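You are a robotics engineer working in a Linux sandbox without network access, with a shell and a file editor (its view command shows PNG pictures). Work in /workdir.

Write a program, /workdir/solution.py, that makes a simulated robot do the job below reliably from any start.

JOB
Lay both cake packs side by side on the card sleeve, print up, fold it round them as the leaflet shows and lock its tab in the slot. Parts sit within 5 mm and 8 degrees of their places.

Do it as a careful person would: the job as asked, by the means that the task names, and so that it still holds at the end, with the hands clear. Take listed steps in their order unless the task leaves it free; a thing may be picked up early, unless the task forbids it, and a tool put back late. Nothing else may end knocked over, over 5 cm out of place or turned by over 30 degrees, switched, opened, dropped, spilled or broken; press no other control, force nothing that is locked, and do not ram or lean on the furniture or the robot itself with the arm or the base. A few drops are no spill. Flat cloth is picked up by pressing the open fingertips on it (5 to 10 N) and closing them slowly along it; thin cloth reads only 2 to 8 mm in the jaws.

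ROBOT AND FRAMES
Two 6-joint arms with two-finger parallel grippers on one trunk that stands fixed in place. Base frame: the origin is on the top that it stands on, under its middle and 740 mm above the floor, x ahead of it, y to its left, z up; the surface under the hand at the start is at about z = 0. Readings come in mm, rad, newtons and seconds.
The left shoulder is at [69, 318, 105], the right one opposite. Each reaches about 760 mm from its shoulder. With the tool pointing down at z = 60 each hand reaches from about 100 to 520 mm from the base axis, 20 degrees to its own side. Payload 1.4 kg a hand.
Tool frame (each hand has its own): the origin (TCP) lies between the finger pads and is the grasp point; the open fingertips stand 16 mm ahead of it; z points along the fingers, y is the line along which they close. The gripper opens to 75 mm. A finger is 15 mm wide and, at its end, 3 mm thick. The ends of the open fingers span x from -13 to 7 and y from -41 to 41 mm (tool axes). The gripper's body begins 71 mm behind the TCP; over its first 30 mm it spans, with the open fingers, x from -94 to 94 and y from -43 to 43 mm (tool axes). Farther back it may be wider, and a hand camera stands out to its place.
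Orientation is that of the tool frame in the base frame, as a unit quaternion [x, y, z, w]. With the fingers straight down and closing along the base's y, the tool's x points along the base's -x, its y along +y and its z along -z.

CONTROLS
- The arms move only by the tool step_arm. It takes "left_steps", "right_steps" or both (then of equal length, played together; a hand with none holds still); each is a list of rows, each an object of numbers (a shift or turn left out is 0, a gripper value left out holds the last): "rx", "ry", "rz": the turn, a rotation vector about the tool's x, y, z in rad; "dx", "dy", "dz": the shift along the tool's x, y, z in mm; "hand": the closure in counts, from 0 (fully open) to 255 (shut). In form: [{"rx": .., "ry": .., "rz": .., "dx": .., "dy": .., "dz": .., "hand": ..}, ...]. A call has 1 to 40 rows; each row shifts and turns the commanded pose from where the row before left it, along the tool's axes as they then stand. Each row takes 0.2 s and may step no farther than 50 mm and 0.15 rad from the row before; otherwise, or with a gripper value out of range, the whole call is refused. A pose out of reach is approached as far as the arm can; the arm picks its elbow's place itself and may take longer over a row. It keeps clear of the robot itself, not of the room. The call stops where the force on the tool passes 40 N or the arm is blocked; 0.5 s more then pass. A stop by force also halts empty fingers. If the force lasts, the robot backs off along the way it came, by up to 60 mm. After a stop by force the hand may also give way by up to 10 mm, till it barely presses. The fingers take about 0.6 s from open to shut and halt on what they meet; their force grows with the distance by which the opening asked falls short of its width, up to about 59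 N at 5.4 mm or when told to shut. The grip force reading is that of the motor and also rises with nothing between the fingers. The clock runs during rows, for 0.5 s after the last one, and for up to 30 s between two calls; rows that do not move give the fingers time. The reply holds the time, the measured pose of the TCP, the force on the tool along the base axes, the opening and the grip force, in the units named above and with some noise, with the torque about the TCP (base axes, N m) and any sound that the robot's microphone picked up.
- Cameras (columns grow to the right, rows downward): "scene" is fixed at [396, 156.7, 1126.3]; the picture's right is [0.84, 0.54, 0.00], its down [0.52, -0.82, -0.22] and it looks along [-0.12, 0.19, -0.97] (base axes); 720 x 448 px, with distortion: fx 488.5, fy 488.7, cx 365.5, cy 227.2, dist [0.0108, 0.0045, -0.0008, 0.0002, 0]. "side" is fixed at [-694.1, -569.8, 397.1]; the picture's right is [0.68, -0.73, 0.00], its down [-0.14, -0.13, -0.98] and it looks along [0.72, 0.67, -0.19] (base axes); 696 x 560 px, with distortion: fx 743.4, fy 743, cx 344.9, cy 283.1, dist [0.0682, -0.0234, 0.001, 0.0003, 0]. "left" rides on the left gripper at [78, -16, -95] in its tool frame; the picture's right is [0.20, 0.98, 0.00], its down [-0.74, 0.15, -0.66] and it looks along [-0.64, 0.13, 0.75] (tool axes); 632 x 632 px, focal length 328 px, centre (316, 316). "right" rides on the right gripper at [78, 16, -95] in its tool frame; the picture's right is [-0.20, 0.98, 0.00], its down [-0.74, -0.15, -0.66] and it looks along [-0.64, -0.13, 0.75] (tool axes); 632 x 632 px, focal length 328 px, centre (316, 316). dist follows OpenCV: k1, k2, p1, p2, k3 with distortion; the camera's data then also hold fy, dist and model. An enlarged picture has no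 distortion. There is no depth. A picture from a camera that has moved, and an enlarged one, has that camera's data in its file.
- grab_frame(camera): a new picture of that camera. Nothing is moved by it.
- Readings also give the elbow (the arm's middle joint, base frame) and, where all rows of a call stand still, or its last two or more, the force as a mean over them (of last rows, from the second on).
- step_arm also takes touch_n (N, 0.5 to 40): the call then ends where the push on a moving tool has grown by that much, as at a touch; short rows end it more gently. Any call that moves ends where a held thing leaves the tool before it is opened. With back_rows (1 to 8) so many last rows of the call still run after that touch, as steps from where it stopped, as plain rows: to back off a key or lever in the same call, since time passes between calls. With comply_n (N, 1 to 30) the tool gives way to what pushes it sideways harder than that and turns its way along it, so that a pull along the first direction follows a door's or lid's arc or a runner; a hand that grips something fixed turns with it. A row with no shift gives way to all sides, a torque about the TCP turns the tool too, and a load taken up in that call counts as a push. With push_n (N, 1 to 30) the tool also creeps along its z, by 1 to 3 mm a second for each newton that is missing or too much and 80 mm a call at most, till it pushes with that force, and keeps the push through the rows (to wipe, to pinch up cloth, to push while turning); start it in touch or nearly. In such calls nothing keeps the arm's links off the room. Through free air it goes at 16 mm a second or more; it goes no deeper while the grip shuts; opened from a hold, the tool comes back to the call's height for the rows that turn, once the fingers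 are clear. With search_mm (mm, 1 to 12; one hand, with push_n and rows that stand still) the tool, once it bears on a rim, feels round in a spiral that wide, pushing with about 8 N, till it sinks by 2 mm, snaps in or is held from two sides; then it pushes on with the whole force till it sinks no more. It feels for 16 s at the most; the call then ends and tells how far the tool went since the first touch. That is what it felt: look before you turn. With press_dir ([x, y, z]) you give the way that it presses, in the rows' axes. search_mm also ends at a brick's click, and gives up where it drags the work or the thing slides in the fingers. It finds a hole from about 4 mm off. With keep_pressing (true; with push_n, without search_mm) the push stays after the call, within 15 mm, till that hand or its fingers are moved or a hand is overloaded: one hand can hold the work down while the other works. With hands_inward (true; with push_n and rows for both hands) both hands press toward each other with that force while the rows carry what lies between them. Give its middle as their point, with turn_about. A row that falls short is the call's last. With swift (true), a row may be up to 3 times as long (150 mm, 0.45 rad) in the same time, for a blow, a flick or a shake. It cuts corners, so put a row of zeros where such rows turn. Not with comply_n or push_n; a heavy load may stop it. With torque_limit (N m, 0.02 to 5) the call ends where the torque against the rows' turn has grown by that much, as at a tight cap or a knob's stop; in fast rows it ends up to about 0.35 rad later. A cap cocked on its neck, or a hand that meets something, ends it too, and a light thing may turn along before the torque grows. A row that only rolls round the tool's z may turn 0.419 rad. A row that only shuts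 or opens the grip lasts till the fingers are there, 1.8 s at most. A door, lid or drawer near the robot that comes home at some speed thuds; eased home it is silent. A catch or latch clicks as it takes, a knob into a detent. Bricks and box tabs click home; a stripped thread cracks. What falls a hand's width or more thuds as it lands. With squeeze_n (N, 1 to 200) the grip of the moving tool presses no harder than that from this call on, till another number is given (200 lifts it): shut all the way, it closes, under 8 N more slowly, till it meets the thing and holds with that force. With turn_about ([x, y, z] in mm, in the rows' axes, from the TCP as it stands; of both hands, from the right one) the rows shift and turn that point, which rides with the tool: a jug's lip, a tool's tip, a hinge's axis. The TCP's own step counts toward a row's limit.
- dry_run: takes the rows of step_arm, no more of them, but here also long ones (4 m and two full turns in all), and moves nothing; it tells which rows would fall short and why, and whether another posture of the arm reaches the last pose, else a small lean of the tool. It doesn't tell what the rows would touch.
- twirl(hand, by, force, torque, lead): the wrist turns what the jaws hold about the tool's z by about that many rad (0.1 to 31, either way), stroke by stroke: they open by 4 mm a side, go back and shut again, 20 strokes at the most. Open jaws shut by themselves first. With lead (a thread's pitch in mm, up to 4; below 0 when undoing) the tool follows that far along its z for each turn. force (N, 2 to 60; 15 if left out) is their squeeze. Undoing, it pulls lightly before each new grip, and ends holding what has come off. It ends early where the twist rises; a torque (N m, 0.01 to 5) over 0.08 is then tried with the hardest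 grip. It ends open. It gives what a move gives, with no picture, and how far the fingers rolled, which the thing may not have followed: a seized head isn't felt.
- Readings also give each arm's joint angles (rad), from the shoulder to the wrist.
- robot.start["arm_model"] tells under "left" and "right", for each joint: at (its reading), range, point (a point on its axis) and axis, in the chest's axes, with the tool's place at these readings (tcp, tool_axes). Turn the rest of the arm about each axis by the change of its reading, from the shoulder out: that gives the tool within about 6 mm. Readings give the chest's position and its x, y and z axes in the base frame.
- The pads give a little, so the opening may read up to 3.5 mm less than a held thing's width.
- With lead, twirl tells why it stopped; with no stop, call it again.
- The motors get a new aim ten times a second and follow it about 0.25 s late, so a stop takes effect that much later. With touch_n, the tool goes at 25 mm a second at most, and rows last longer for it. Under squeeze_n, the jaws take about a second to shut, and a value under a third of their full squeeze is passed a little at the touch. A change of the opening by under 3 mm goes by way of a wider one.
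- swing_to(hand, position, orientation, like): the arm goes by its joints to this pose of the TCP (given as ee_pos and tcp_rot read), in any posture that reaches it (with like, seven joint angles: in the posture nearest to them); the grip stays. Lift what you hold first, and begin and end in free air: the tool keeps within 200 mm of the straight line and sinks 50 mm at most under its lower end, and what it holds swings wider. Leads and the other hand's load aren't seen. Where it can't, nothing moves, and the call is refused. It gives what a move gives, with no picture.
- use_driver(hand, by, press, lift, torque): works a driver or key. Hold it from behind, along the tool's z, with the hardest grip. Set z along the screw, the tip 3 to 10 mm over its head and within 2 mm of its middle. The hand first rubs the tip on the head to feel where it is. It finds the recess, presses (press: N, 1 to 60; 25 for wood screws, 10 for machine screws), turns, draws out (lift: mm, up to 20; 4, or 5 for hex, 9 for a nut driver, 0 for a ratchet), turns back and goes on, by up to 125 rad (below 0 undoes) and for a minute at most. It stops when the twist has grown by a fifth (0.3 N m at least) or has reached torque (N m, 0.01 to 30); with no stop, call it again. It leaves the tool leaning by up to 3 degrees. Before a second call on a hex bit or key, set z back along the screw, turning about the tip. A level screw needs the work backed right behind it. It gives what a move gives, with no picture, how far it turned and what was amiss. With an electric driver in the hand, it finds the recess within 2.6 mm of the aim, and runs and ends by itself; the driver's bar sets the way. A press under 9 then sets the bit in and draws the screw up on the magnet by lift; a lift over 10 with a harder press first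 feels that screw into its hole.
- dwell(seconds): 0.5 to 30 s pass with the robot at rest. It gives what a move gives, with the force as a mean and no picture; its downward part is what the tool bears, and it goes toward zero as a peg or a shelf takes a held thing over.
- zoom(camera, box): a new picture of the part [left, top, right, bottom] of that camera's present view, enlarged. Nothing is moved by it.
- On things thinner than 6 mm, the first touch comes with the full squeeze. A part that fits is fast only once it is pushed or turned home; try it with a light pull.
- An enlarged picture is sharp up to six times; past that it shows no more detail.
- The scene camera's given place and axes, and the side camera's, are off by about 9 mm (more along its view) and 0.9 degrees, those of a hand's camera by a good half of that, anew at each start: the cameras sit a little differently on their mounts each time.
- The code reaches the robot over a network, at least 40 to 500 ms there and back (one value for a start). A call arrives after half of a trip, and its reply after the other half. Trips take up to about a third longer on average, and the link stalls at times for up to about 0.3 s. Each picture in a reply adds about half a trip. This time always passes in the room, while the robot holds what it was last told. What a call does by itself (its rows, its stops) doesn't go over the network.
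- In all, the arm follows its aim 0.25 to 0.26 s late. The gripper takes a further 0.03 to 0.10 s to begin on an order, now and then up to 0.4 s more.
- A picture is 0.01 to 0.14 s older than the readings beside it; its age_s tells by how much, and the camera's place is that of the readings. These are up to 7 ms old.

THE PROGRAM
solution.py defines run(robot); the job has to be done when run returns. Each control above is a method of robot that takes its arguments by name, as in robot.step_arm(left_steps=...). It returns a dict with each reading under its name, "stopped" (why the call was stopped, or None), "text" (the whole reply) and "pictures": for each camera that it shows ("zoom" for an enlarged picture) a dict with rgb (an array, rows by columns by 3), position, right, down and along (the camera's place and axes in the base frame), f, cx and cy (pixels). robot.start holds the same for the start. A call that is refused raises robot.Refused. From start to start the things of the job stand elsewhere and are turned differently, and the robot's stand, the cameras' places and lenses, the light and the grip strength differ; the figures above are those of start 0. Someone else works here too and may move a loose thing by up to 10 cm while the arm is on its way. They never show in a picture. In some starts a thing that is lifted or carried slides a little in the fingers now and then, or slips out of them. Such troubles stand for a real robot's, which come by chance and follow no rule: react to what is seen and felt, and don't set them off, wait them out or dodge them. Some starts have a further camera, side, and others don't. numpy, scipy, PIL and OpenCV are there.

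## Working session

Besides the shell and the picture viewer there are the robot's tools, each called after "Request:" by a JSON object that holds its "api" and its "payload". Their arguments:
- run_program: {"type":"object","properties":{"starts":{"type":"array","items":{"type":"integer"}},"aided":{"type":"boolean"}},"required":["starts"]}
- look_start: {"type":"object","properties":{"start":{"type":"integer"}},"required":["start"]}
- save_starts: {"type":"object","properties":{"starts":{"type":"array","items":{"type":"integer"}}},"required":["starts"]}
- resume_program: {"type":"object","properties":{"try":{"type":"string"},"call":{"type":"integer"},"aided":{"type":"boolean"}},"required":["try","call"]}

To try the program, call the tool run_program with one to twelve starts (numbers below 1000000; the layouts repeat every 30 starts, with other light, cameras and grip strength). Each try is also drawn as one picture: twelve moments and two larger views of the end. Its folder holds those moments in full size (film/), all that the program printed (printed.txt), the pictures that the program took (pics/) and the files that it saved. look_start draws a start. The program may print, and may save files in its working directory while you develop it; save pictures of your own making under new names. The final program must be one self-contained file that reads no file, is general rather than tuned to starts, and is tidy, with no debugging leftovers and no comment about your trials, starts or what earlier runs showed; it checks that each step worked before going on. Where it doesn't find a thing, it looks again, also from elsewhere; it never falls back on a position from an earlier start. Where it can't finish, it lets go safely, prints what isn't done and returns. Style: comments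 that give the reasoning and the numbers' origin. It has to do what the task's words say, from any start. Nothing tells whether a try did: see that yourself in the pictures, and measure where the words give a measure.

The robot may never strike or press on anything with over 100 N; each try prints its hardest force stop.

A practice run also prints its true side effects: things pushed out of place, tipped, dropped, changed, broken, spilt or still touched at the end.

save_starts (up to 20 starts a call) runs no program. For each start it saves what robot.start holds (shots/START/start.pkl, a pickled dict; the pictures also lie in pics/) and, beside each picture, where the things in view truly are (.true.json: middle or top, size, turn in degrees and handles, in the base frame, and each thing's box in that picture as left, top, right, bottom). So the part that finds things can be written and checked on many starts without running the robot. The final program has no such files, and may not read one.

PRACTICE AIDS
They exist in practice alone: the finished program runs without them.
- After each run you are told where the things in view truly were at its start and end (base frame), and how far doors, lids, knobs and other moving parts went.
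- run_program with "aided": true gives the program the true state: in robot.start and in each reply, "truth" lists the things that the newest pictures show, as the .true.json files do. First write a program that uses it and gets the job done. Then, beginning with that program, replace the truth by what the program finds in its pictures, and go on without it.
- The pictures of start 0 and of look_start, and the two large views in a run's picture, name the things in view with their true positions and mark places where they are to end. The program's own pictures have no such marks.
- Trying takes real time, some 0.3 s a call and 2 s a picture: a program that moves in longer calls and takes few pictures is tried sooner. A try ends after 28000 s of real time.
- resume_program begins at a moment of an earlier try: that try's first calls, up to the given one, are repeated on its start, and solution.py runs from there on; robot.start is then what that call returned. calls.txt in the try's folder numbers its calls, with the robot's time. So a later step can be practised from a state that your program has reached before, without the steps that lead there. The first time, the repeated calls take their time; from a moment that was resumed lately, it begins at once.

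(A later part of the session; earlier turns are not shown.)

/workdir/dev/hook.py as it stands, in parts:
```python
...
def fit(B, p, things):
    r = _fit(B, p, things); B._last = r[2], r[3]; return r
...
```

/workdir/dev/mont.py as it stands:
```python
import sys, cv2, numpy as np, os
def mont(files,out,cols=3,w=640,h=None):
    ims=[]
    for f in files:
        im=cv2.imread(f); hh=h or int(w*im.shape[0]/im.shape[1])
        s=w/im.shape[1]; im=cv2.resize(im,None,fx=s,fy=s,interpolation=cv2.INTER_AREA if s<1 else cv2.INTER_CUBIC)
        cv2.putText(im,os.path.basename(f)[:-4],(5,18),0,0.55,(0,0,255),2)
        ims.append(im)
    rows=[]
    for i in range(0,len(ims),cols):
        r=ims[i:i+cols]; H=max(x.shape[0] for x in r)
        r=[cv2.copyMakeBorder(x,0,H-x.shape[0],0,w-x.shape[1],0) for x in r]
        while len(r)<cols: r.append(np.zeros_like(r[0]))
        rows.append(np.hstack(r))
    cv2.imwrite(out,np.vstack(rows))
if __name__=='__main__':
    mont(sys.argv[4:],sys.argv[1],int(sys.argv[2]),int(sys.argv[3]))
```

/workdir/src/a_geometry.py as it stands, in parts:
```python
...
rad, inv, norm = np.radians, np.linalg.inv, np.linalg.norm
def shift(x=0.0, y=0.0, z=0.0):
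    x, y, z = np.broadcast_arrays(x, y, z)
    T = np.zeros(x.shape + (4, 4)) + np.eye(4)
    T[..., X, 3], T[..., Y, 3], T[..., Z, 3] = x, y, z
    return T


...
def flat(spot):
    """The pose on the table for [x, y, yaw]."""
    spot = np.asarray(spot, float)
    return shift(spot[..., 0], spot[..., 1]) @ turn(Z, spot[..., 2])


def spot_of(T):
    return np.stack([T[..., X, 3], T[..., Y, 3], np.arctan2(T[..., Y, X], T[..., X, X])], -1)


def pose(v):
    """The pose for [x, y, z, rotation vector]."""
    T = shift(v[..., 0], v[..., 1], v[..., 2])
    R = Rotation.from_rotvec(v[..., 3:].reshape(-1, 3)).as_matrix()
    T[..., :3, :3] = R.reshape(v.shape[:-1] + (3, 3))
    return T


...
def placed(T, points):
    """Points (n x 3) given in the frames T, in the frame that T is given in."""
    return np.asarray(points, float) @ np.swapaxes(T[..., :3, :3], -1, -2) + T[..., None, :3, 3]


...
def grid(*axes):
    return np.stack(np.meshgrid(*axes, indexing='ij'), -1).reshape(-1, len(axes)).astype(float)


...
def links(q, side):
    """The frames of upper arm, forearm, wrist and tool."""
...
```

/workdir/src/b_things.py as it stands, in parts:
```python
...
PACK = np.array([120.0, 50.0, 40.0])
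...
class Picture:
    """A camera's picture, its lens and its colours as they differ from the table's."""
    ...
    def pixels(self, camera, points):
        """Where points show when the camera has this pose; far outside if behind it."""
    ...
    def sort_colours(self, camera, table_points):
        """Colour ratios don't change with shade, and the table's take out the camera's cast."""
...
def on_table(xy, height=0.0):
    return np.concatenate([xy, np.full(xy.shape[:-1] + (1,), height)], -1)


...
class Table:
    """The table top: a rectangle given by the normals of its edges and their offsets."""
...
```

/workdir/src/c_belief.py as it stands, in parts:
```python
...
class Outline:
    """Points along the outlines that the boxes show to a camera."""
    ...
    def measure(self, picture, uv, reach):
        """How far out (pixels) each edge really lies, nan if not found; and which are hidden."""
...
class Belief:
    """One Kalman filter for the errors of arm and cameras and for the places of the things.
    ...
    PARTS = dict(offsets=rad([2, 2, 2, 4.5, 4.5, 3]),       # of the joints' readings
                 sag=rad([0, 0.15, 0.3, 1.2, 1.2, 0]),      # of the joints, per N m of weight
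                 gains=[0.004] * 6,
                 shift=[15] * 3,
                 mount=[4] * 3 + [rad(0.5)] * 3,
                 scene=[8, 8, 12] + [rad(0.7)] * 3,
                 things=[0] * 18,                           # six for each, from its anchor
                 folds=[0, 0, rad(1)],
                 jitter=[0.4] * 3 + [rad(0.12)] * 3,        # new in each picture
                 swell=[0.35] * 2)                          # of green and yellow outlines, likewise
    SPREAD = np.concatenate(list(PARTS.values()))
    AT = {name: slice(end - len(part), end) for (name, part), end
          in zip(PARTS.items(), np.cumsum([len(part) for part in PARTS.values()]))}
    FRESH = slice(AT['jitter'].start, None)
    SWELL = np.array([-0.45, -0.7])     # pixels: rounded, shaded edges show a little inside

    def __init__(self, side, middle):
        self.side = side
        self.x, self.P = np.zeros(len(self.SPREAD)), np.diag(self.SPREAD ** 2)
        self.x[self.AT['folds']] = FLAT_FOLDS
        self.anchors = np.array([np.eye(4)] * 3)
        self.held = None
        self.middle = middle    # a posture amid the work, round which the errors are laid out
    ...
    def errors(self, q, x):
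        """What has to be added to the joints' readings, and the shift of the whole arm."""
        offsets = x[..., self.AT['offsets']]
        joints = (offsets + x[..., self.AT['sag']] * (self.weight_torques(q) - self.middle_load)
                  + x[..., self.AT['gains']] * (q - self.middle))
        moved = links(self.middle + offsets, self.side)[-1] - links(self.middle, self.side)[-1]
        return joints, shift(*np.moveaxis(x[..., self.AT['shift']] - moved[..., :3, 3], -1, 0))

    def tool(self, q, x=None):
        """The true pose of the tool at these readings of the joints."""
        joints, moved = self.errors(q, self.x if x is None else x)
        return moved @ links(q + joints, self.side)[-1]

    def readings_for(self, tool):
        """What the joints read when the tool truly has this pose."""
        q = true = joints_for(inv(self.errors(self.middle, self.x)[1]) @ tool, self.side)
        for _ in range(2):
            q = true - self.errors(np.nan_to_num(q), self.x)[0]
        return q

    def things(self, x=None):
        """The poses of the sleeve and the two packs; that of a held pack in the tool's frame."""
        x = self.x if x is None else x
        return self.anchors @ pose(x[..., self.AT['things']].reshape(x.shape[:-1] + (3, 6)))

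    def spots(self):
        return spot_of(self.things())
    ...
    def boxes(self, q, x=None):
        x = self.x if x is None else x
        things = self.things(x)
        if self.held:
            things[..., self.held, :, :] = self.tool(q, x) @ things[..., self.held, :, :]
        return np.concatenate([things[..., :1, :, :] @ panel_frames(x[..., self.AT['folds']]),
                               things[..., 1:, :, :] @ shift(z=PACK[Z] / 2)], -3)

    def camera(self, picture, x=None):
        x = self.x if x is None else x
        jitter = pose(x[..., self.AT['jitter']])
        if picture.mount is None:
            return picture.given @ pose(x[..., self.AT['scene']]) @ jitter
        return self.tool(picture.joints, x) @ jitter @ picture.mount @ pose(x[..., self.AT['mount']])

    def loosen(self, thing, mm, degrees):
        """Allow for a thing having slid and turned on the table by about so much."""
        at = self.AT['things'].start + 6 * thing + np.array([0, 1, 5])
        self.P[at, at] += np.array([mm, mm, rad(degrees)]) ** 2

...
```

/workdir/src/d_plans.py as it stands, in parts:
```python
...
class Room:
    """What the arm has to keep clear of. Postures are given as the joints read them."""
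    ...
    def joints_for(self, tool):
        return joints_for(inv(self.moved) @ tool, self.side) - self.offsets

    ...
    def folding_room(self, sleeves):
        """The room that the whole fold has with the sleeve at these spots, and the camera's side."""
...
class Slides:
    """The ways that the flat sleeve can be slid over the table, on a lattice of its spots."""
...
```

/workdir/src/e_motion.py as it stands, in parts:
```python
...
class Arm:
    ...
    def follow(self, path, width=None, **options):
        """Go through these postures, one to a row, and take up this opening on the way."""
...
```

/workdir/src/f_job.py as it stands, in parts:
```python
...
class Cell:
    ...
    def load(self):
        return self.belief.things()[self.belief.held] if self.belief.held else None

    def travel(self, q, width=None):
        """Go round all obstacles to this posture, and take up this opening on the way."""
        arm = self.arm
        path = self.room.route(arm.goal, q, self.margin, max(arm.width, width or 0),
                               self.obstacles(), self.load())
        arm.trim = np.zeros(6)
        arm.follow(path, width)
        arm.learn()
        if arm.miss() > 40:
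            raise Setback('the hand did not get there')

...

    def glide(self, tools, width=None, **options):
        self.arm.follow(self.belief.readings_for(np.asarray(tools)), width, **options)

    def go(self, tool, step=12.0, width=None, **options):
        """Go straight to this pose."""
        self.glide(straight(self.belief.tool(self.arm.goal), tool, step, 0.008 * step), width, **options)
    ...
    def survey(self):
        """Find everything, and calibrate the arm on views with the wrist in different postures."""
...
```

Request:
{"api": "run_program", "payload": {"starts": [29,0,5], "aided": true}}

```text
start 29: the program ran to its end; ended at 47 s after 16 calls; force stops 0; side effects: none; picture: runs/033_start29/film.png
truly, at the start (base frame, mm): card sleeve middle [228.0, 286.0, 1.0], turned -135.0 degrees; cake pack middle [390.0, 533.0, 20.0], turned 119.0 degrees; cake pack middle [517.0, 381.0, 20.0], turned 135.0 degrees; twin pack leaflet middle [391.0, 76.0, 133.0], turned -137.0 degrees; card sleeve side wall middle [170.0, 228.0, 1.0], turned to -0.0 degrees (shut 90.0, open 0.0)
truly, at the end (base frame, mm): card sleeve middle [228.0, 286.0, 1.0], turned -135.0 degrees; cake pack middle [390.0, 533.0, 20.0], turned 119.0 degrees; cake pack middle [517.0, 381.0, 20.0], turned 135.0 degrees; twin pack leaflet middle [391.0, 76.0, 133.0], turned -137.0 degrees; card sleeve side wall middle [170.0, 228.0, 1.0], turned to -0.0 degrees (shut 90.0, open 0.0); card sleeve top panel middle [117.0, 174.0, 1.0], turned to -0.0 degrees (shut 90.0, open 0.0)
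truly, parts that move: card sleeve side wall turns from 90 (shut) to 0 (open) degrees: -0 at the start, -0 to -0 on the way, -0 at the end; card sleeve top panel turns from 90 (shut) to 0 (open) degrees: -0 at the start, -0 to -0 on the way, -0 at the end; card sleeve tab wall turns from 90 (shut) to 0 (open) degrees: 20 at the start, 20 to 20 on the way, 20 at the end
] P(-290.4,-58.8,20/73) P(-271.2,138.6,20/90)
        T[ 228  286 -135] f[0, 0, 20] P(-289.2,-60.1,20/74) P(-271.5,137.2,20/90)
5 travel miss 2.7 lag [ 2.2  5.3 -1.6  4.4  8.2  6.4] head [1 1 1 1 1 1] err [ 7.8 -4.5 -5.9  1.6  2.6  5.2]
6 see hand [0, 1, 2] ok[0] no[] [171   0   0]/[176   0   0] 0.3s jump[-0.1 -6.  -1.7] B[ 234  281 -135] f[ 0  0 19] P(-289.8,-59.0,20/73) P(-270.6,138.4,20/90)
        T[ 228  286 -135] f[0, 0, 20] P(-289.2,-60.1,20/74) P(-271.5,137.2,20/90)
7 travel miss 2.5 lag [-3.3  4.3 -5.4 -8.   3.4 -7.2] head [-1  1 -1 -1  1 -1] err [ -1.6  -2.8  11.  -14.2  -3.4   2.8]
8 see hand [0, 1, 2] ok[1, 2] no[] [ 0 86 67]/[ 0 86 67] 0.3s jump[ 0.8 -1.5 -0.2] B[ 234  281 -135] f[ 0  0 19] P(-288.9,-59.3,20/74) P(-270.4,138.3,20/90)
        T[ 228  286 -135] f[0, 0, 20] P(-289.2,-60.1,20/74) P(-271.5,137.2,20/90)
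9 travel miss 4.4 lag [ 1.4 -2.2 -1.7 10.5 -5.  -5.5] head [ 1  1 -1  1 -1 -1] err [ 3.4 -5.8  8.7  7.3  3.8  3.3]
10 see hand [0, 1, 2] ok[0] no[] [136   0   0]/[140   0   0] 0.2s jump[-2.5 -2.7  1.3] B[ 234  281 -135] f[ 0  0 20] P(-288.8,-59.3,20/74) P(-270.5,138.3,20/90)
        T[ 228  286 -135] f[0, 0, 20] P(-289.2,-60.1,20/74) P(-271.5,137.2,20/90)
room leaflet [325.3 141.6] -136.0 edges [565.4  74.3 266.6 645.7] offsets [-0.7  0.2  0.7  5.1 -4.1 -1. ] shift [ 2.7 -2.9 -7.1] true leaflet [325.5 146.2]
11 travel miss 2.7 lag [-9.6 -8.4  5.5  2.6 -4.7 -7.5] head [ 1 -1  1 -1 -1  1] err [ -8.6  -9.2   4.1   5.7   2.3 -11.1]
12 see hand [0, 1, 2] ok[0] no[] [107   0   0]/[112   0   0] 0.3s jump[-0.  -0.6 -0.1] B[ 234  281 -135] f[ 0  0 20] P(-288.8,-59.3,20/74) P(-270.4,138.2,20/90)
        T[ 228  286 -135] f[0, 0, 20] P(-289.2,-60.1,20/74) P(-271.5,137.2,20/90)
13 travel miss 0.8 lag [-2.9  5.4 -6.3 -4.3  6.1  5.1] head [-1  1 -1 -1  1  1] err [-0.4  1.2  1.8 -5.3  0.4  5. ]
14 see hand [0, 1, 2] ok[1, 2] no[] [  0 103  50]/[  0 104  50] 0.2s jump[-0.2 -0.   1.6] B[ 234  281 -135] f[ 0  0 20] P(-289.0,-59.4,20/74) P(-271.2,138.7,20/90)
        T[ 228  286 -135] f[0, 0, 20] P(-289.2,-60.1,20/74) P(-271.5,137.2,20/90)
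15 travel miss 2.1 lag [-3.  -0.8  3.8 -5.3 -0.1 -1.2] head [ 1 -1  1 -1  1  1] err [ 0.1 -3.3  1.6 -5.2 -6.  -2.4]
16 see hand [0, 1, 2] ok[2] no[] [  0   0 102]/[  0   0 102] 0.2s jump[-1.3 -0.5  1. ] B[ 234  281 -135] f[ 0  0 20] P(-288.7,-59.4,20/74) P(-270.9,138.7,20/90)
        T[ 228  286 -135] f[0, 0, 20] P(-289.2,-60.1,20/74) P(-271.5,137.2,20/90)
dict_keys(['stopped', 'text', 'taken', 'truth', 'pictures'])

start 0: the program ran to its end; ended at 45 s after 16 calls; force stops 0; side effects: none; picture: runs/033_start0/film.png
truly, at the start (base frame, mm): card sleeve middle [189.0, 221.0, 1.0], turned 62.0 degrees; cake pack middle [286.0, 492.0, 20.0], turned 146.0 degrees; cake pack middle [434.0, 553.0, 20.0], turned -165.0 degrees; card sleeve tab wall middle [297.0, 425.0, 8.0], turned to 20.0 degrees (shut 90.0, open 0.0); card sleeve top panel middle [263.0, 360.0, 1.0], turned to -0.0 degrees (shut 90.0, open 0.0); twin pack leaflet middle [430.0, 24.0, 133.0], turned -122.0 degrees; card sleeve side wall middle [228.0, 294.0, 1.0], turned to -0.0 degrees (shut 90.0, open 0.0)
truly, at the end (base frame, mm): card sleeve middle [189.0, 221.0, 1.0], turned 62.0 degrees; cake pack middle [286.0, 492.0, 20.0], turned 146.0 degrees; cake pack middle [434.0, 553.0, 20.0], turned -165.0 degrees; card sleeve tab wall middle [297.0, 425.0, 8.0], turned to 20.0 degrees (shut 90.0, open 0.0); card sleeve top panel middle [263.0, 360.0, 1.0], turned to -0.0 degrees (shut 90.0, open 0.0); twin pack leaflet middle [430.0, 24.0, 133.0], turned -122.0 degrees; card sleeve side wall middle [228.0, 294.0, 1.0], turned to -0.0 degrees (shut 90.0, open 0.0)
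truly, parts that move: card sleeve tab wall turns from 90 (shut) to 0 (open) degrees: 20 at the start, 20 to 20 on the way, 20 at the end; card sleeve top panel turns from 90 (shut) to 0 (open) degrees: -0 at the start, -0 to -0 on the way, -0 at the end; card sleeve side wall turns from 90 (shut) to 0 (open) degrees: -0 at the start, -0 to -0 on the way, -0 at the end
  91 104] 1.1s jump[-16.9   6.7   2.5] B[189 221  62] f[ 0  0 19] P(283.6,40.1,20/84) P(407.8,-60.7,20/133)
        T[189 221  62] f[0, 0, 20] P(284.8,41.6,20/84) P(408.2,-60.5,20/133)
5 travel miss 2.2 lag [-3.1 -5.2  1.9  3.9 -7.8 -6. ] head [-1 -1  1  1 -1 -1] err [-1.7 -2.2 -5.8  5.2 -2.  -5.2]
6 see hand [0, 1, 2] ok[0, 1] no[] [166  27   0]/[169  33   0] 0.3s jump[ 4.  -9.6 -3. ] B[186 220  62] f[ 0  0 19] P(283.8,40.4,20/84) P(408.4,-60.7,20/133)
        T[189 221  62] f[0, 0, 20] P(284.8,41.6,20/84) P(408.2,-60.5,20/133)
7 travel miss 3.4 lag [-3.7  1.8  5.  -6.7  8.2 -3.2] head [ 1  1  1 -1  1 -1] err [-7.7 -0.2  0.1 -1.2  2.5  2. ]
8 see hand [0, 1, 2] ok[0, 2] no[] [23 41 97]/[23 88 97] 0.8s jump[ 1.5 -2.1 -5.5] B[185 220  62] f[ 0  0 19] P(284.1,40.8,20/84) P(408.0,-60.8,20/133)
        T[189 221  62] f[0, 0, 20] P(284.8,41.6,20/84) P(408.2,-60.5,20/133)
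9 travel miss 2.3 lag [ 8.4 -3.2 -3.3 12.8  4.   8.9] head [ 1 -1  1  1  1  1] err [ 7.9  1.3 -7.7 11.4 -2.9  7.1]
10 see hand [0, 1, 2] ok[0, 1, 2] no[] [131  48  59]/[134  49  59] 0.3s jump[ 0.8 -2.4  0.6] B[186 220  63] f[ 0  0 20] P(283.7,40.6,20/84) P(407.8,-60.9,20/133)
        T[189 221  62] f[0, 0, 20] P(284.8,41.6,20/84) P(408.2,-60.5,20/133)
room leaflet [341.5  76.2] -121.0 edges [690.5  78.8 541.5 633.2] offsets [-1.2 -0.2 -1.4  4.2 -1.9 -0.6] shift [-3.8 -4.  -2.4] true leaflet [348.6  74.9]
11 travel miss 2.7 lag [-7.1  1.6 -6.3  4.8 -5.2  4.1] head [-1  1 -1  1 -1  1] err [-4.9 -0.4 -7.6 -1.6  1.5  0. ]
12 see hand [0, 1, 2] ok[0, 1] no[] [153  23   0]/[158  24   0] 0.3s jump[-0.3 -0.4  0.4] B[186 221  63] f[ 0  0 20] P(283.7,40.6,20/84) P(407.8,-60.9,20/133)
        T[189 221  62] f[0, 0, 20] P(284.8,41.6,20/84) P(408.2,-60.5,20/133)
13 travel miss 1.1 lag [-4.4  5.4 -5.9 -2.3  9.9 -5.9] head [-1  1 -1 -1  1 -1] err [-0.7  3.8 -4.1  2.3  4.  -1.5]
14 see hand [0, 1, 2] ok[0, 1, 2] no[] [48 89 21]/[54 90 21] 0.3s jump[-0.7 -1.  -1.5] B[187 220  63] f[ 0  0 20] P(283.6,40.7,20/84) P(407.7,-60.8,20/133)
        T[189 221  62] f[0, 0, 20] P(284.8,41.6,20/84) P(408.2,-60.5,20/133)
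15 travel miss 1.0 lag [-3.1  3.9 -4.1 -5.9  7.8  2.3] head [-1  1 -1 -1  1  1] err [ 0.7 -0.3 -1.5 -0.6  0.9 -1.8]
16 see hand [0, 1, 2] ok[2] no[] [  0   0 104]/[  0   0 104] 0.3s jump[ 0.1 -0.4 -0.4] B[187 220  63] f[ 0  0 20] P(283.5,40.7,20/84) P(407.5,-60.7,20/133)
        T[189 221  62] f[0, 0, 20] P(284.8,41.6,20/84) P(408.2,-60.5,20/133)
dict_keys(['stopped', 'text', 'taken', 'truth', 'pictures'])

start 5: the program ran to its end; ended at 61 s after 18 calls; force stops 0; side effects: none; picture: runs/033_start5/film.png
truly, at the start (base frame, mm): card sleeve middle [158.0, -167.0, 1.0], turned -158.0 degrees; cake pack middle [213.0, -332.0, 20.0], turned 93.0 degrees; cake pack middle [-4.0, -537.0, 20.0], turned -65.0 degrees; card sleeve side wall middle [81.0, -197.0, 1.0], turned to -0.0 degrees (shut 90.0, open 0.0); card sleeve top panel middle [11.0, -225.0, 1.0], turned to -0.0 degrees (shut 90.0, open 0.0)
truly, at the end (base frame, mm): card sleeve middle [158.0, -167.0, 1.0], turned -158.0 degrees; cake pack middle [213.0, -332.0, 20.0], turned 93.0 degrees; cake pack middle [-4.0, -537.0, 20.0], turned -65.0 degrees; card sleeve tab wall middle [-57.0, -252.0, 8.0], turned to 20.0 degrees (shut 90.0, open 0.0); card sleeve top panel middle [11.0, -225.0, 1.0], turned to -0.0 degrees (shut 90.0, open 0.0); card sleeve side wall middle [81.0, -197.0, 1.0], turned to -0.0 degrees (shut 90.0, open 0.0); twin pack leaflet middle [-230.0, -227.0, 133.0], turned 107.0 degrees
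truly, parts that move: card sleeve side wall turns from 90 (shut) to 0 (open) degrees: -0 at the start, -0 to -0 on the way, -0 at the end; card sleeve top panel turns from 90 (shut) to 0 (open) degrees: -0 at the start, -0 to -0 on the way, -0 at the end; card sleeve tab wall turns from 90 (shut) to 0 (open) degrees: 20 at the start, 20 to 20 on the way, 20 at the end
11.8  19.8  -3.4] B[ 156 -169 -158] f[ 0  0 21] P(11.6,171.8,20/71) P(281.8,286.8,20/95)
        T[ 158 -167 -158] f[0, 0, 20] P(10.8,173.6,20/71) P(288.8,282.4,20/93)
7 travel miss 1.5 lag [-8.8 -2.   2.9 -0.6 -3.6 -9.2] head [ 1 -1  1 -1  1 -1] err [-9.3  3.3  2.   0.5 -7.6 -2. ]
8 see hand [0, 1, 2] ok[0] no[] [129   0   0]/[130   0   0] 0.3s jump[ 0.2  5.9 -2.1] B[ 158 -168 -158] f[ 0  0 21] P(11.7,171.8,20/71) P(282.5,287.1,20/95)
        T[ 158 -167 -158] f[0, 0, 20] P(10.8,173.6,20/71) P(288.8,282.4,20/93)
9 travel miss 1.8 lag [-1.   7.  -3.8 -0.8  5.4  1.1] head [-1 -1  1 -1  1 -1] err [ 2.5 10.3 -5.7  0.   3.5  8.9]
10 see hand [0, 1, 2] ok[2] no[] [  5   0 104]/[  5   0 104] 0.3s jump[-0.3 -3.5  1.3] B[ 157 -170 -158] f[ 0  0 21] P(11.7,171.7,20/71) P(282.4,286.5,20/95)
        T[ 158 -167 -158] f[0, 0, 20] P(10.8,173.6,20/71) P(288.8,282.4,20/93)
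11 travel miss 1.2 lag [ -1.1  -2.3   7.4 -12.2   2.8   0.3] head [ 1 -1  1 -1  1  1] err [  2.8  -1.4   7.8 -11.3   0.2  -5.5]
12 see hand [0, 1, 2] ok[0] no[] [41  0  0]/[41  0  0] 0.2s jump[ 5.2 -2.1 -0.3] B[ 159 -169 -158] f[ 0  0 21] P(11.8,171.8,20/71) P(282.6,286.8,20/95)
        T[ 158 -167 -158] f[0, 0, 20] P(10.8,173.6,20/71) P(288.8,282.4,20/93)
room leaflet [-131.6 -197.4] 108.0 edges [240. 728. 464. 496.] offsets [-0.3  0.3 -0.3  1.1 -1.7  1.6] shift [  1.3 -10.2  -5.7] true leaflet [-138.2 -198.9]
13 travel miss 2.2 lag [-5.8  4.2 -3.9  1.  -1.1  4.7] head [-1  1 -1  1 -1  1] err [-3.1 -1.6  4.7  1.7  2.6  1.4]
14 see hand [0, 1, 2] ok[0] no[] [130   0   0]/[130   0   0] 0.2s jump[-1.  -2.  -0.3] B[ 159 -170 -158] f[ 0  0 21] P(11.8,171.8,20/71) P(282.5,285.9,20/95)
        T[ 158 -167 -158] f[0, 0, 20] P(10.8,173.6,20/71) P(288.8,282.4,20/93)
15 travel miss 0.4 lag [-0.9 -1.9  4.7 -2.6  3.8 -5.3] head [-1 -1  1 -1  1 -1] err [ 2.6 -1.2  2.4 -2.5  1.2  0.4]
16 see hand [0, 1, 2] ok[1] no[] [ 0 72  0]/[ 0 84  0] 0.2s jump[-0.5 -0.3  0.9] B[ 157 -169 -158] f[ 0  0 21] P(6.1,172.0,20/71) P(282.3,286.5,20/95)
        T[ 158 -167 -158] f[0, 0, 20] P(10.8,173.6,20/71) P(288.8,282.4,20/93)
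17 travel miss 0.7 lag [ 1.3  3.7  4.  -2.7  6.6  3. ] head [-1  1  1 -1  1 -1] err [ 4.3 -1.3  1.3 -0.5  3.8  8.6]
18 see hand [0, 1, 2] ok[2] no[] [  0  11 104]/[  0  11 104] 0.2s jump[ 0.1 -0.2  0.4] B[ 158 -169 -158] f[ 0  0 21] P(7.4,172.2,20/71) P(282.5,286.4,20/95)
        T[ 158 -167 -158] f[0, 0, 20] P(10.8,173.6,20/71) P(288.8,282.4,20/93)
dict_keys(['stopped', 'text', 'taken', 'truth', 'pictures'])
```

```bash
cd /workdir; ls runs/033_start5; head -c 2500 runs/033_start5/printed.txt; python3 dev/mont.py view/a.jpg 4 470 runs/033_start5/ov*.jpg
```

```text
calls.txt
film
film.png
lag.pkl
ov002.jpg
ov004.jpg
ov006.jpg
ov008.jpg
ov010.jpg
ov012.jpg
ov014.jpg
ov016.jpg
ov018.jpg
pics
printed.txt
see002.pkl
see004.pkl
see006.pkl
see008.pkl
see010.pkl
see012.pkl
see014.pkl
see016.pkl
see018.pkl
solution.py
room leaflet [-123.1 -205.4] 108.0 edges [248. 720. 448. 504.] offsets [0. 0. 0. 0. 0. 0.] shift [0. 0. 0.] true leaflet 
1 travel miss 3.0 lag [-2.9  7.6 -9.9 -1.3 -4.1  6.5] head [-1  1 -1 -1 -1  1] err [-2.9  7.6 -9.9 -1.3 -4.1  6.5]
room leaflet [-123.1 -205.4] 108.0 edges [248. 720. 448. 504.] offsets [0. 0. 0. 0. 0. 0.] shift [0. 0. 0.] true leaflet 
2 see scene [0] ok[0] no[] [175   0   0]/[179   0   0] 0.3s jump[-2.  -0.5  0. ] B[ 164 -179 -158] f[ 0  0 20] P(85.9,-226.7,20/158) P(85.9,-226.7,20/158)
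        T[ 158 -167 -158] f[0, 0, -99] P(10.8,173.6,20/71) P(288.8,282.4,20/93)
2 see scene [1] ok[1] no[] [ 0 84  0]/[ 0 84  0] 0.2s jump[ 0.2  1.6 -0. ] B[ 163 -177 -158] f[ 0  0 20] P(12.0,171.6,20/71) P(85.9,-225.1,20/158)
        T[ 158 -167 -158] f[0, 0, -99] P(10.8,173.6,20/71) P(288.8,282.4,20/93)
3 travel miss 1.6 lag [-5.1  0.1  1.4 -3.4  5.3 -7.1] head [-1 -1  1  1  1 -1] err [-2.6 -3.9  6.3 -4.   3.8 -4.7]
4 see hand [2] ok[2] no[] [ 0  0 73]/[ 0  0 73] 0.3s jump[-1.  -1.4  6.8] B[ 163 -177 -158] f[ 0  0 20] P(12.0,171.6,20/71) P(296.3,265.0,20/96)
        T[ 158 -167 -158] f[0, 0, 20] P(10.8,173.6,20/71) P(288.8,282.4,20/93)
5 travel miss 2.0 lag [ 0.3 -7.2  2.8  3.4  3.  -8. ] head [ 1 -1  1  1  1 -1] err [-1.3 -6.9  1.8  6.2 -1.8 -1.6]
6 see hand [0, 1, 2] ok[0, 2] no[] [ 34   0 104]/[ 39   0 104] 0.4s jump[-11.8  19.8  -3.4] B[ 156 -169 -158] f[ 0  0 21] P(11.6,171.8,20/71) P(281.8,286.8,20/95)
        T[ 158 -167 -158] f[0, 0, 20] P(10.8,173.6,20/71) P(288.8,282.4,20/93)
7 travel miss 1.5 lag [-8.8 -2.   2.9 -0.6 -3.6 -9.2] head [ 1 -1  1 -1  1 -1] err [-9.3  3.3  2.   0.5 -7.6 -2. ]
8 see hand [0, 1, 2] ok[0] no[] [129   0   0]/[130   0   0] 0.3s jump[ 0.2  5.9 -2.1] B[ 158 -168 -158] f[ 0  0 21] P(11.7,171.8,20/71) P(282.5,287.1,20/95)
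        T[ 158 -167 -158] f[0, 0, 20] P(10.8,173.6,20/71) P(288.8,282.4,20/93)
9 travel miss 1.8 lag [-1.   7.  -3.8 -0.8  5.4  1.1] head [-1 -1  1 -1  1 -1] err [ 2.5 10.3 -5.7  0.   3.5  8.9]
10 see hand [0, 1, 2] ok[2] no[] [  5   0 104]/[  5   0 104] 0.3s jump[-0.3 -3.5  1.3] B[ 157 -170 -158] f[ 0  0 21] P(11.7,171.7,20/71) P(282.4,286.5,20/95)
        T[ 158 -167 -158] f[0, 0, 20] P(10.8,173.6,20/71) P(288.8,282.4,20/93)
11 travel miss 1.2 lag [ -1.1  -2.3   7.4 -12.2   2.8   0.3] head [ 1 -1  1 -1  1  1] err [  2.8  -1.4   7.8 -11.3   0.2  -5.5]
12 see hand [0, 1, 2] ok[0] no[] [41  0  0]/[41  0  0] 0.2s jump[ 5.2 -2.1 -0.3] B[ 159 -169 -158] f[ 0  0 21] P(11.8,171.8,20/71) P(282.6,286.8,20/95)
```

View /workdir/view/a.jpg

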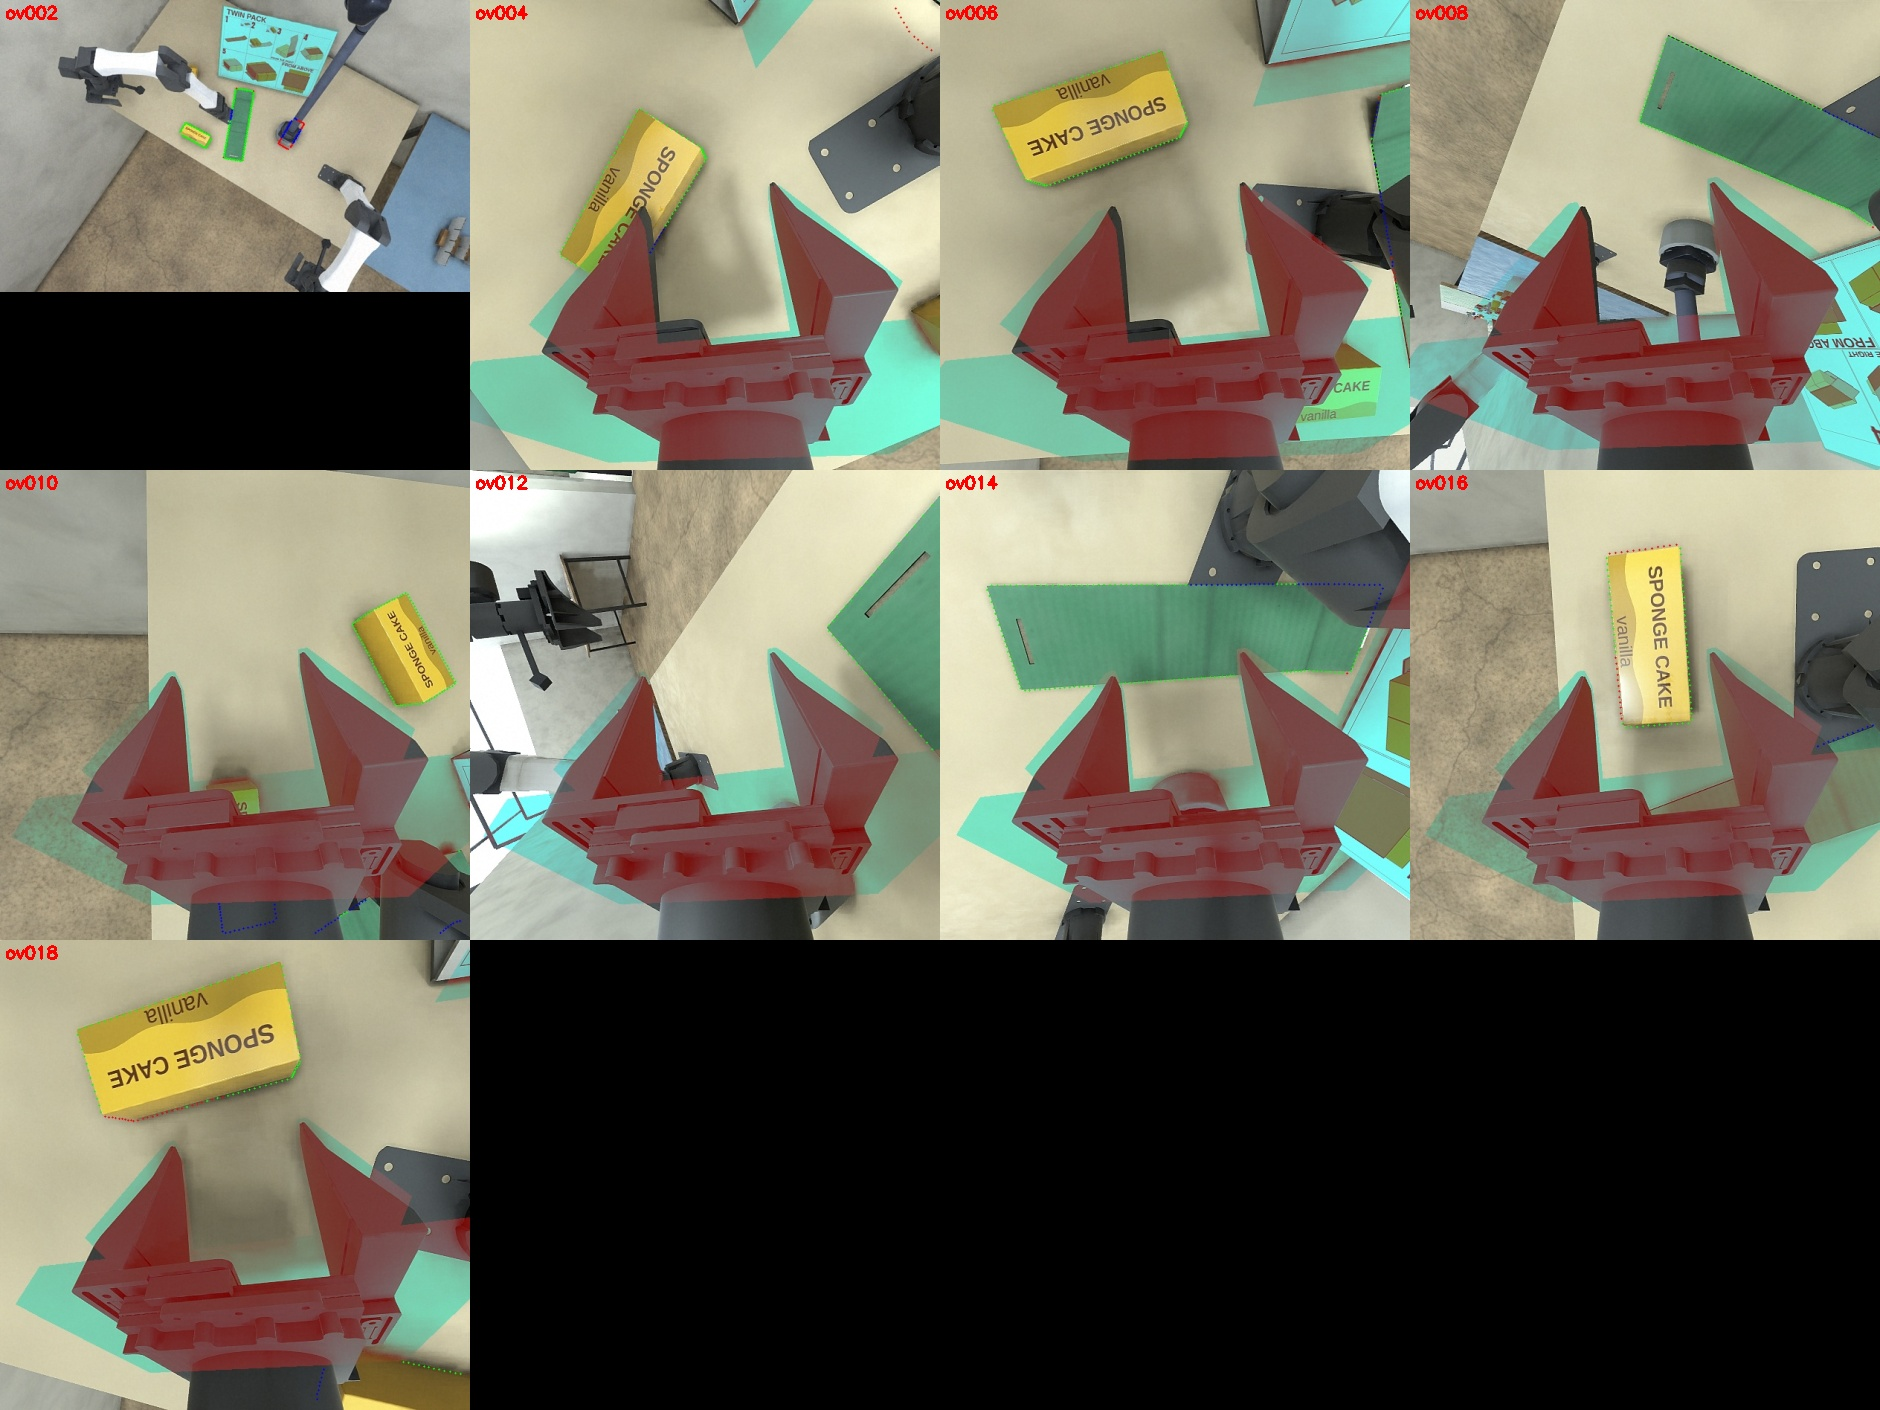

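```bash
cd /workdir; python3 -c "
import cv2,numpy as np,pickle
a=cv2.imread('runs/033_start5/ov016.jpg')[80:370,220:420];b=pickle.load(open('runs/033_start5/see016.pkl','rb'))['p']['rgb'][80:370,220:420,::-1]
cv2.imwrite('view/a.png',cv2.resize(np.hstack([a,b]),None,fx=3,fy=3,interpolation=cv2.INTER_CUBIC))"; python3 - <<'EOF'
import pickle,numpy as np
np.set_printoptions(precision=1,suppress=True,linewidth=200)
for s in (29,0,5):
    L=pickle.load(open(f'/workdir/runs/033_start{s}/lag.pkl','rb'))
    H=np.array([l[1] for l in L]);lag=np.array([l[2] for l in L])*1e3
    print(s,(H*lag).mean(0),lag.mean(0),(lag-H*(H*lag).mean(0)).std(0))
EOF
```

```text
29 [-0.9  2.7  5.4  3.3  5.4  3.5] [-3.   0.5 -2.3  1.6  0.5 -2.6] [3.7 3.9 4.5 5.1 2.7 4.3]
0 [3.5 3.4 3.3 5.3 6.9 4.2] [-1.2  0.4 -0.5 -0.4  2.1  0.5] [3.4 1.3 3.6 4.  1.7 2.3]
5 [0.5 2.4 3.7 2.4 3.2 4.1] [-2.7  1.   0.6 -2.2  2.  -1.6] [3.2 3.6 3.3 3.7 2.8 4.1]
```

View /workdir/view/a.png

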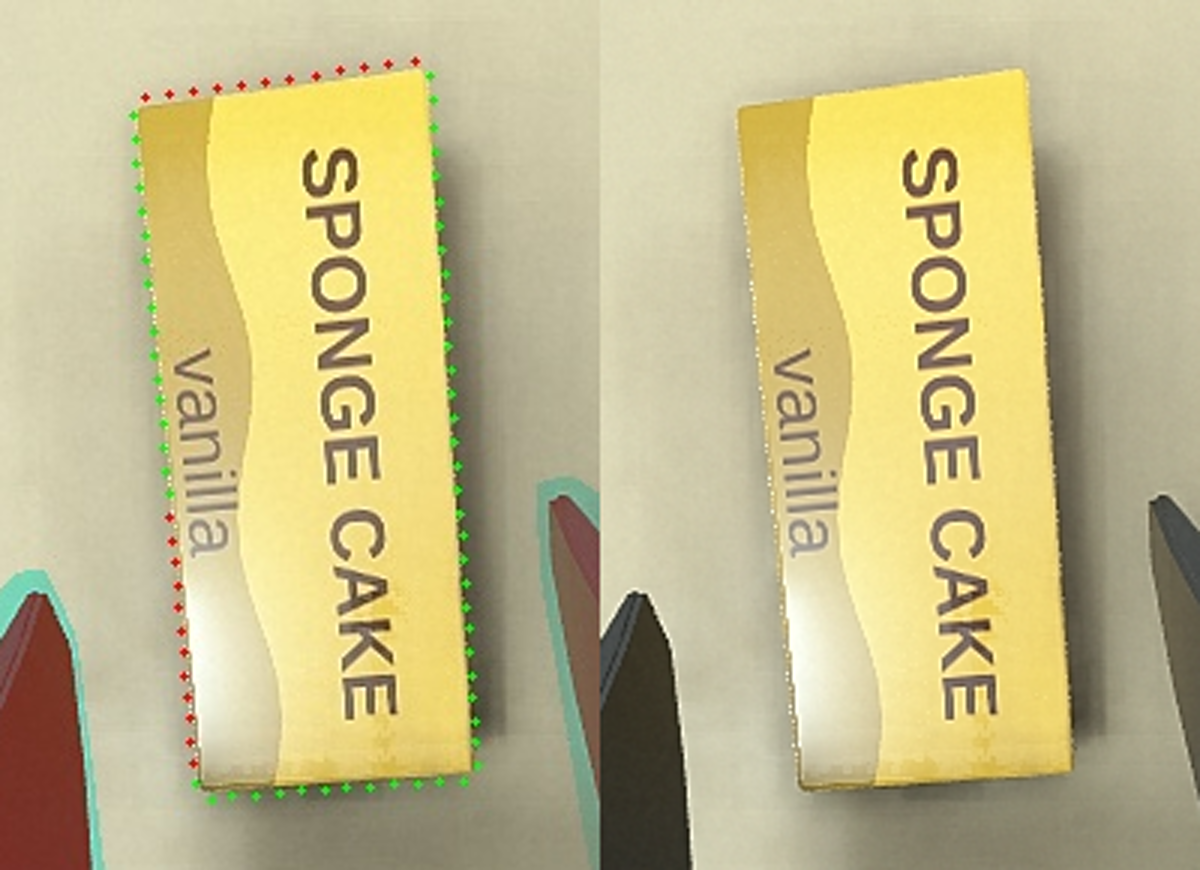

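```bash
cd /workdir; cat > dev/replay.py <<'EOF'
import pickle,glob,sys,time,os
for f in sorted(glob.glob('/workdir/src/[a-z]_*.py')): exec(open(f).read())
np.set_printoptions(precision=2,suppress=True,linewidth=200)
def load(fn):
    d=pickle.load(open(fn,'rb'));B=Belief.__new__(Belief);B.__dict__.update(d['B'])
    p=Picture.__new__(Picture);p.__dict__.update(d['p']);p.rgb=p.rgb.astype(np.float32)
    p.blind=np.unpackbits(d['blind'])[:p.rgb.shape[0]*p.rgb.shape[1]].reshape(p.rgb.shape[:2])>0
    C=B.camera(p)
    cells=grid(range(-200,300,12),range(-300,300,12)) if p.mount is None else C[:2,3]+grid(range(-400,400,12),range(-400,400,12))
    p.sort_colours(C,on_table(cells))
    return B,p,d
EOF
cat > /tmp/q2.py <<'EOF'
exec(open('/workdir/dev/replay.py').read())
from scipy.optimize import least_squares
data=[]
for fn in sorted(glob.glob('runs/033*/see*.pkl')):
    B,p,d=load(fn)
    if p.mount is None: continue
    x,P,f,e=B.fit(p,d['things']);C=B.camera(p,x);bx=B.boxes(p.joints,x)
    for t in (1,2):
        if f[t]<60: continue
        o=Outline(p,C,bx,[t],p.blind);uv=o.pixels(p,C,bx);out,h=o.measure(p,uv,4);ok=np.isfinite(out)
        data.append((p,inv(bx[3+t])@C,o.local[ok],(uv+out[:,None]*o.normal)[ok],o.normal[ok],fn))
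print(len(data))
def res(v,per=False):
    r,sw,dl,dw,dh=v[:5];R=[]
    for k,(p,C,L,seen,n,fn) in enumerate(data):
        half=PACK/2;edge=np.abs(np.abs(L)-half)<1e-6
        Lr=L-np.sign(L)*edge*(r-np.array([dl,dw,dh]))
        Ck=C@pose(v[5+6*k:11+6*k]*[1,1,1,.01,.01,.01])
        dist=placed(inv(Ck),Lr)[:,2]
        e=((p.pixels(Ck,Lr)-seen)*n).sum(-1)+r*328/dist+sw
        R.append(np.r_[e,v[5+6*k:11+6*k]/[2,2,2,.4,.4,.4]*1.0])
    return R if per else np.concatenate(R)
for free in ([1],[0,1],[0,1,2,3,4]):
    m=np.r_[np.isin(range(5),free),np.ones(6*len(data),bool)]
    def f(u): v=np.zeros(len(m));v[m]=u;return res(v)
    s=least_squares(f,np.zeros(m.sum()),loss='soft_l1',f_scale=0.7);v=np.zeros(len(m));v[m]=s.x
    print(free,v[:5],s.cost,np.median(np.abs(s.fun)))
print([round(float(np.median(np.abs(r))),2) for r in res(v,True)]);print(v[5:].reshape(-1,6).mean(0))
EOF
python3 /tmp/q2.py
```

```text
15
[1] [ 0.   -0.84  0.    0.    0.  ] 93.87994416675002 0.1630305316067725
[0, 1] [ 0.8  -0.44  0.    0.    0.  ] 82.71550630629852 0.13077187589427935
[0, 1, 2, 3, 4] [ 1.   -0.78  0.24  0.22  0.23] 82.05647386281765 0.1308174013421035
[0.18, 0.26, 0.1, 0.18, 0.18, 0.12, 0.13, 0.09, 0.16, 0.11, 0.13, 0.08, 0.13, 0.14, 0.07]
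[-0.03  0.06  0.12 -0.03 -0.01 -0.03]
```

```bash
cd /workdir; python3 - <<'EOF'
p='src/c_belief.py';s=open(p).read()
s=s.replace("""                 jitter=[0.4] * 3 + [rad(0.12)] * 3,        # new in each picture
                 swell=[0.35] * 2)                          # of green and yellow outlines, likewise
""","""                 wander=[1.5] * 3 + [rad(0.3)] * 3,         # of the hand; holds only near a posture
                 jitter=[0.2] * 3 + [rad(0.08)] * 3,        # new in each picture
                 swell=[0.3] * 2)                           # of green and yellow outlines, likewise
""")
s=s.replace("SWELL = np.array([-0.45, -0.7])","SWELL = np.array([-0.45, -0.8])")
s=s.replace("""        joints, moved = self.errors(q, self.x if x is None else x)
        return moved @ links(q + joints, self.side)[-1]
""","""        x = self.x if x is None else x
        joints, moved = self.errors(q, x)
        return moved @ links(q + joints, self.side)[-1] @ pose(x[..., self.AT['wander']])
""")
s=s.replace("""        q = true = joints_for(inv(self.errors(self.middle, self.x)[1]) @ tool, self.side)
""","""        tool = inv(self.errors(self.middle, self.x)[1]) @ tool @ inv(pose(self.x[self.AT['wander']]))
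        q = true = joints_for(tool, self.side)
""")
s=s.replace("""    def loosen(self, thing, mm, degrees):""","""    def leave(self, distance):
        \"\"\"The joints move this far (rad), so what held for the last posture fades.\"\"\"
        at, kept = self.AT['wander'], np.exp(-distance / 1.2)
        self.x[at] *= kept
        self.P[at] *= kept
        self.P[:, at] *= kept
        self.P[at, at] += (1 - kept ** 2) * np.diag(self.SPREAD[at] ** 2)

    def loosen(self, thing, mm, degrees):""")
open(p,'w').write(s)
p='src/f_job.py';s=open(p).read()
s=s.replace("""        arm.trim = np.zeros(6)
        arm.follow(path, width)
""","""        self.belief.leave(norm(q - arm.goal))
        arm.trim = np.zeros(6)
        arm.follow(path, width)
""")
s=s.replace("""    def glide(self, tools, width=None, **options):
        self.arm.follow(self.belief.readings_for(np.asarray(tools)), width, **options)
""","""    def glide(self, tools, width=None, **options):
        start = self.arm.goal
        self.arm.follow(self.belief.readings_for(np.asarray(tools)), width, **options)
        self.belief.leave(norm(self.arm.goal - start))
""")
open(p,'w').write(s)
EOF
cat > /tmp/q3.py <<'EOF'
import sys,pickle
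for f in 'a_geometry','b_things','c_belief','d_plans': exec(open(f'src/{f}.py').read())
np.set_printoptions(precision=0,suppress=True,linewidth=170)
D=pickle.load(open('dev/survey.pkl','rb'))
def layout(s):
    d=D[{6:36,17:17}.get(s,s)];tb=Table.__new__(Table);tb.normals,tb.offsets=d['normals'],d['offsets']
    if s==17: tb.normals,tb.offsets=D[7]['normals'],D[7]['offsets']
    sp=lambda t:np.r_[t['centre'][:2],rad(t['yaw'])];T=d['T'];leaf=d['leaf']
    for t in T:
        if 'leaflet' in t['name']: leaf=spot_of(flat(sp(t))@shift(0,-96))
    return Room(Belief(d['side'],np.array([0,.5,1.7,.8,1.57,0])),leaf,tb,np.array([0.175,-0.37,1.941,1.077,1.531,0.182])),[sp(t) for t in T if t['name']=='card sleeve'][0],[sp(t) for t in T if t['name']=='cake pack']
if __name__=='__main__':
  for s in range(30):
    room,sl,packs=layout(s);S=Slides(room);o=[]
    for PINCH_TILT in (30,35,38,41,45):
        f,cam=room.folding_room(S.spots);o.append([f[cam*room.side==c].max() for c in(1,-1)])
    print(s,*np.array(o))
EOF
python3 /tmp/q3.py
```

```text
0 [-10. -10.] [  8. -10.] [ 24. -10.] [49.  2.] [56.  9.]
1 [-10. -10.] [ 11. -10.] [ 28. -10.] [ 28. -10.] [28. -6.]
2 [-10. -10.] [ 28. -10.] [ 41. -10.] [ 49. -10.] [69. -0.]
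3 [-10. -10.] [ 23. -10.] [ 40. -10.] [ 45. -10.] [ 57. -10.]
4 [-10. -10.] [28.  5.] [41.  9.] [40.  5.] [46. 17.]
5 [-10. -10.] [32. 47.] [39. 40.] [41. 53.] [41. 51.]
6 [-10. -10.] [ 13. -10.] [ 21. -10.] [ 34. -10.] [62.  3.]
7 [-10. -10.] [ 10. -10.] [ 27. -10.] [ 42. -10.] [ 58. -10.]
8 [-10. -10.] [28. -8.] [ 46. -10.] [58. -6.] [69.  0.]
9 [-10. -10.] [ 11. -10.] [ 33. -10.] [ 46. -10.] [ 61. -10.]
10 [-10. -10.] [34. 10.] [51. 12.] [50. 12.] [51. 27.]
11 [-10. -10.] [30.  5.] [32.  3.] [49. 11.] [46. 11.]
12 [-10. -10.] [ -1. -10.] [ 12. -10.] [  8. -10.] [ 20. -10.]
13 [-10. -10.] [36. 12.] [37.  8.] [49. 13.] [46. 14.]
14 [-10. -10.] [12.  4.] [30.  2.] [35.  1.] [30. 15.]
15 [-10. -10.] [  7. -10.] [ 24. -10.] [ 17. -10.] [  8. -10.]
16 [-10. -10.] [  2. -10.] [ 21. -10.] [33. -5.] [ 51. -10.]
17 [-10. -10.] [ 16. -10.] [ 33. -10.] [ 48. -10.] [61. -8.]
18 [-10. -10.] [57. 24.] [58. 25.] [59. 19.] [69. 17.]
19 [-10. -10.] [19. 20.] [33. 25.] [38. 38.] [43. 32.]
20 [-10. -10.] [ 15. -10.] [ 32. -10.] [32. -8.] [41. -8.]
21 [-10. -10.] [ 6. -0.] [ 4. -2.] [ 6. -4.] [13. -5.]
22 [-10. -10.] [ 27. -10.] [ 41. -10.] [52. -6.] [69. -6.]
23 [-10. -10.] [ 23. -10.] [ 31. -10.] [ 35. -10.] [ 59. -10.]
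24 [-10. -10.] [50. 17.] [53. 18.] [58. 17.] [67. 21.]
25 [-10. -10.] [-10. -10.] [  8. -10.] [ 20. -10.] [ 41. -10.]
26 [-10. -10.] [-10. -10.] [ -4. -10.] [ 29. -10.] [ 28. -10.]
27 [-10. -10.] [  9. -10.] [23. -7.] [45.  9.] [49.  8.]
28 [-10. -10.] [56. 22.] [56. 23.] [56. 23.] [69. 17.]
29 [-10. -10.] [ -5. -10.] [  7. -10.] [ 23. -10.] [ 38. -10.]
```

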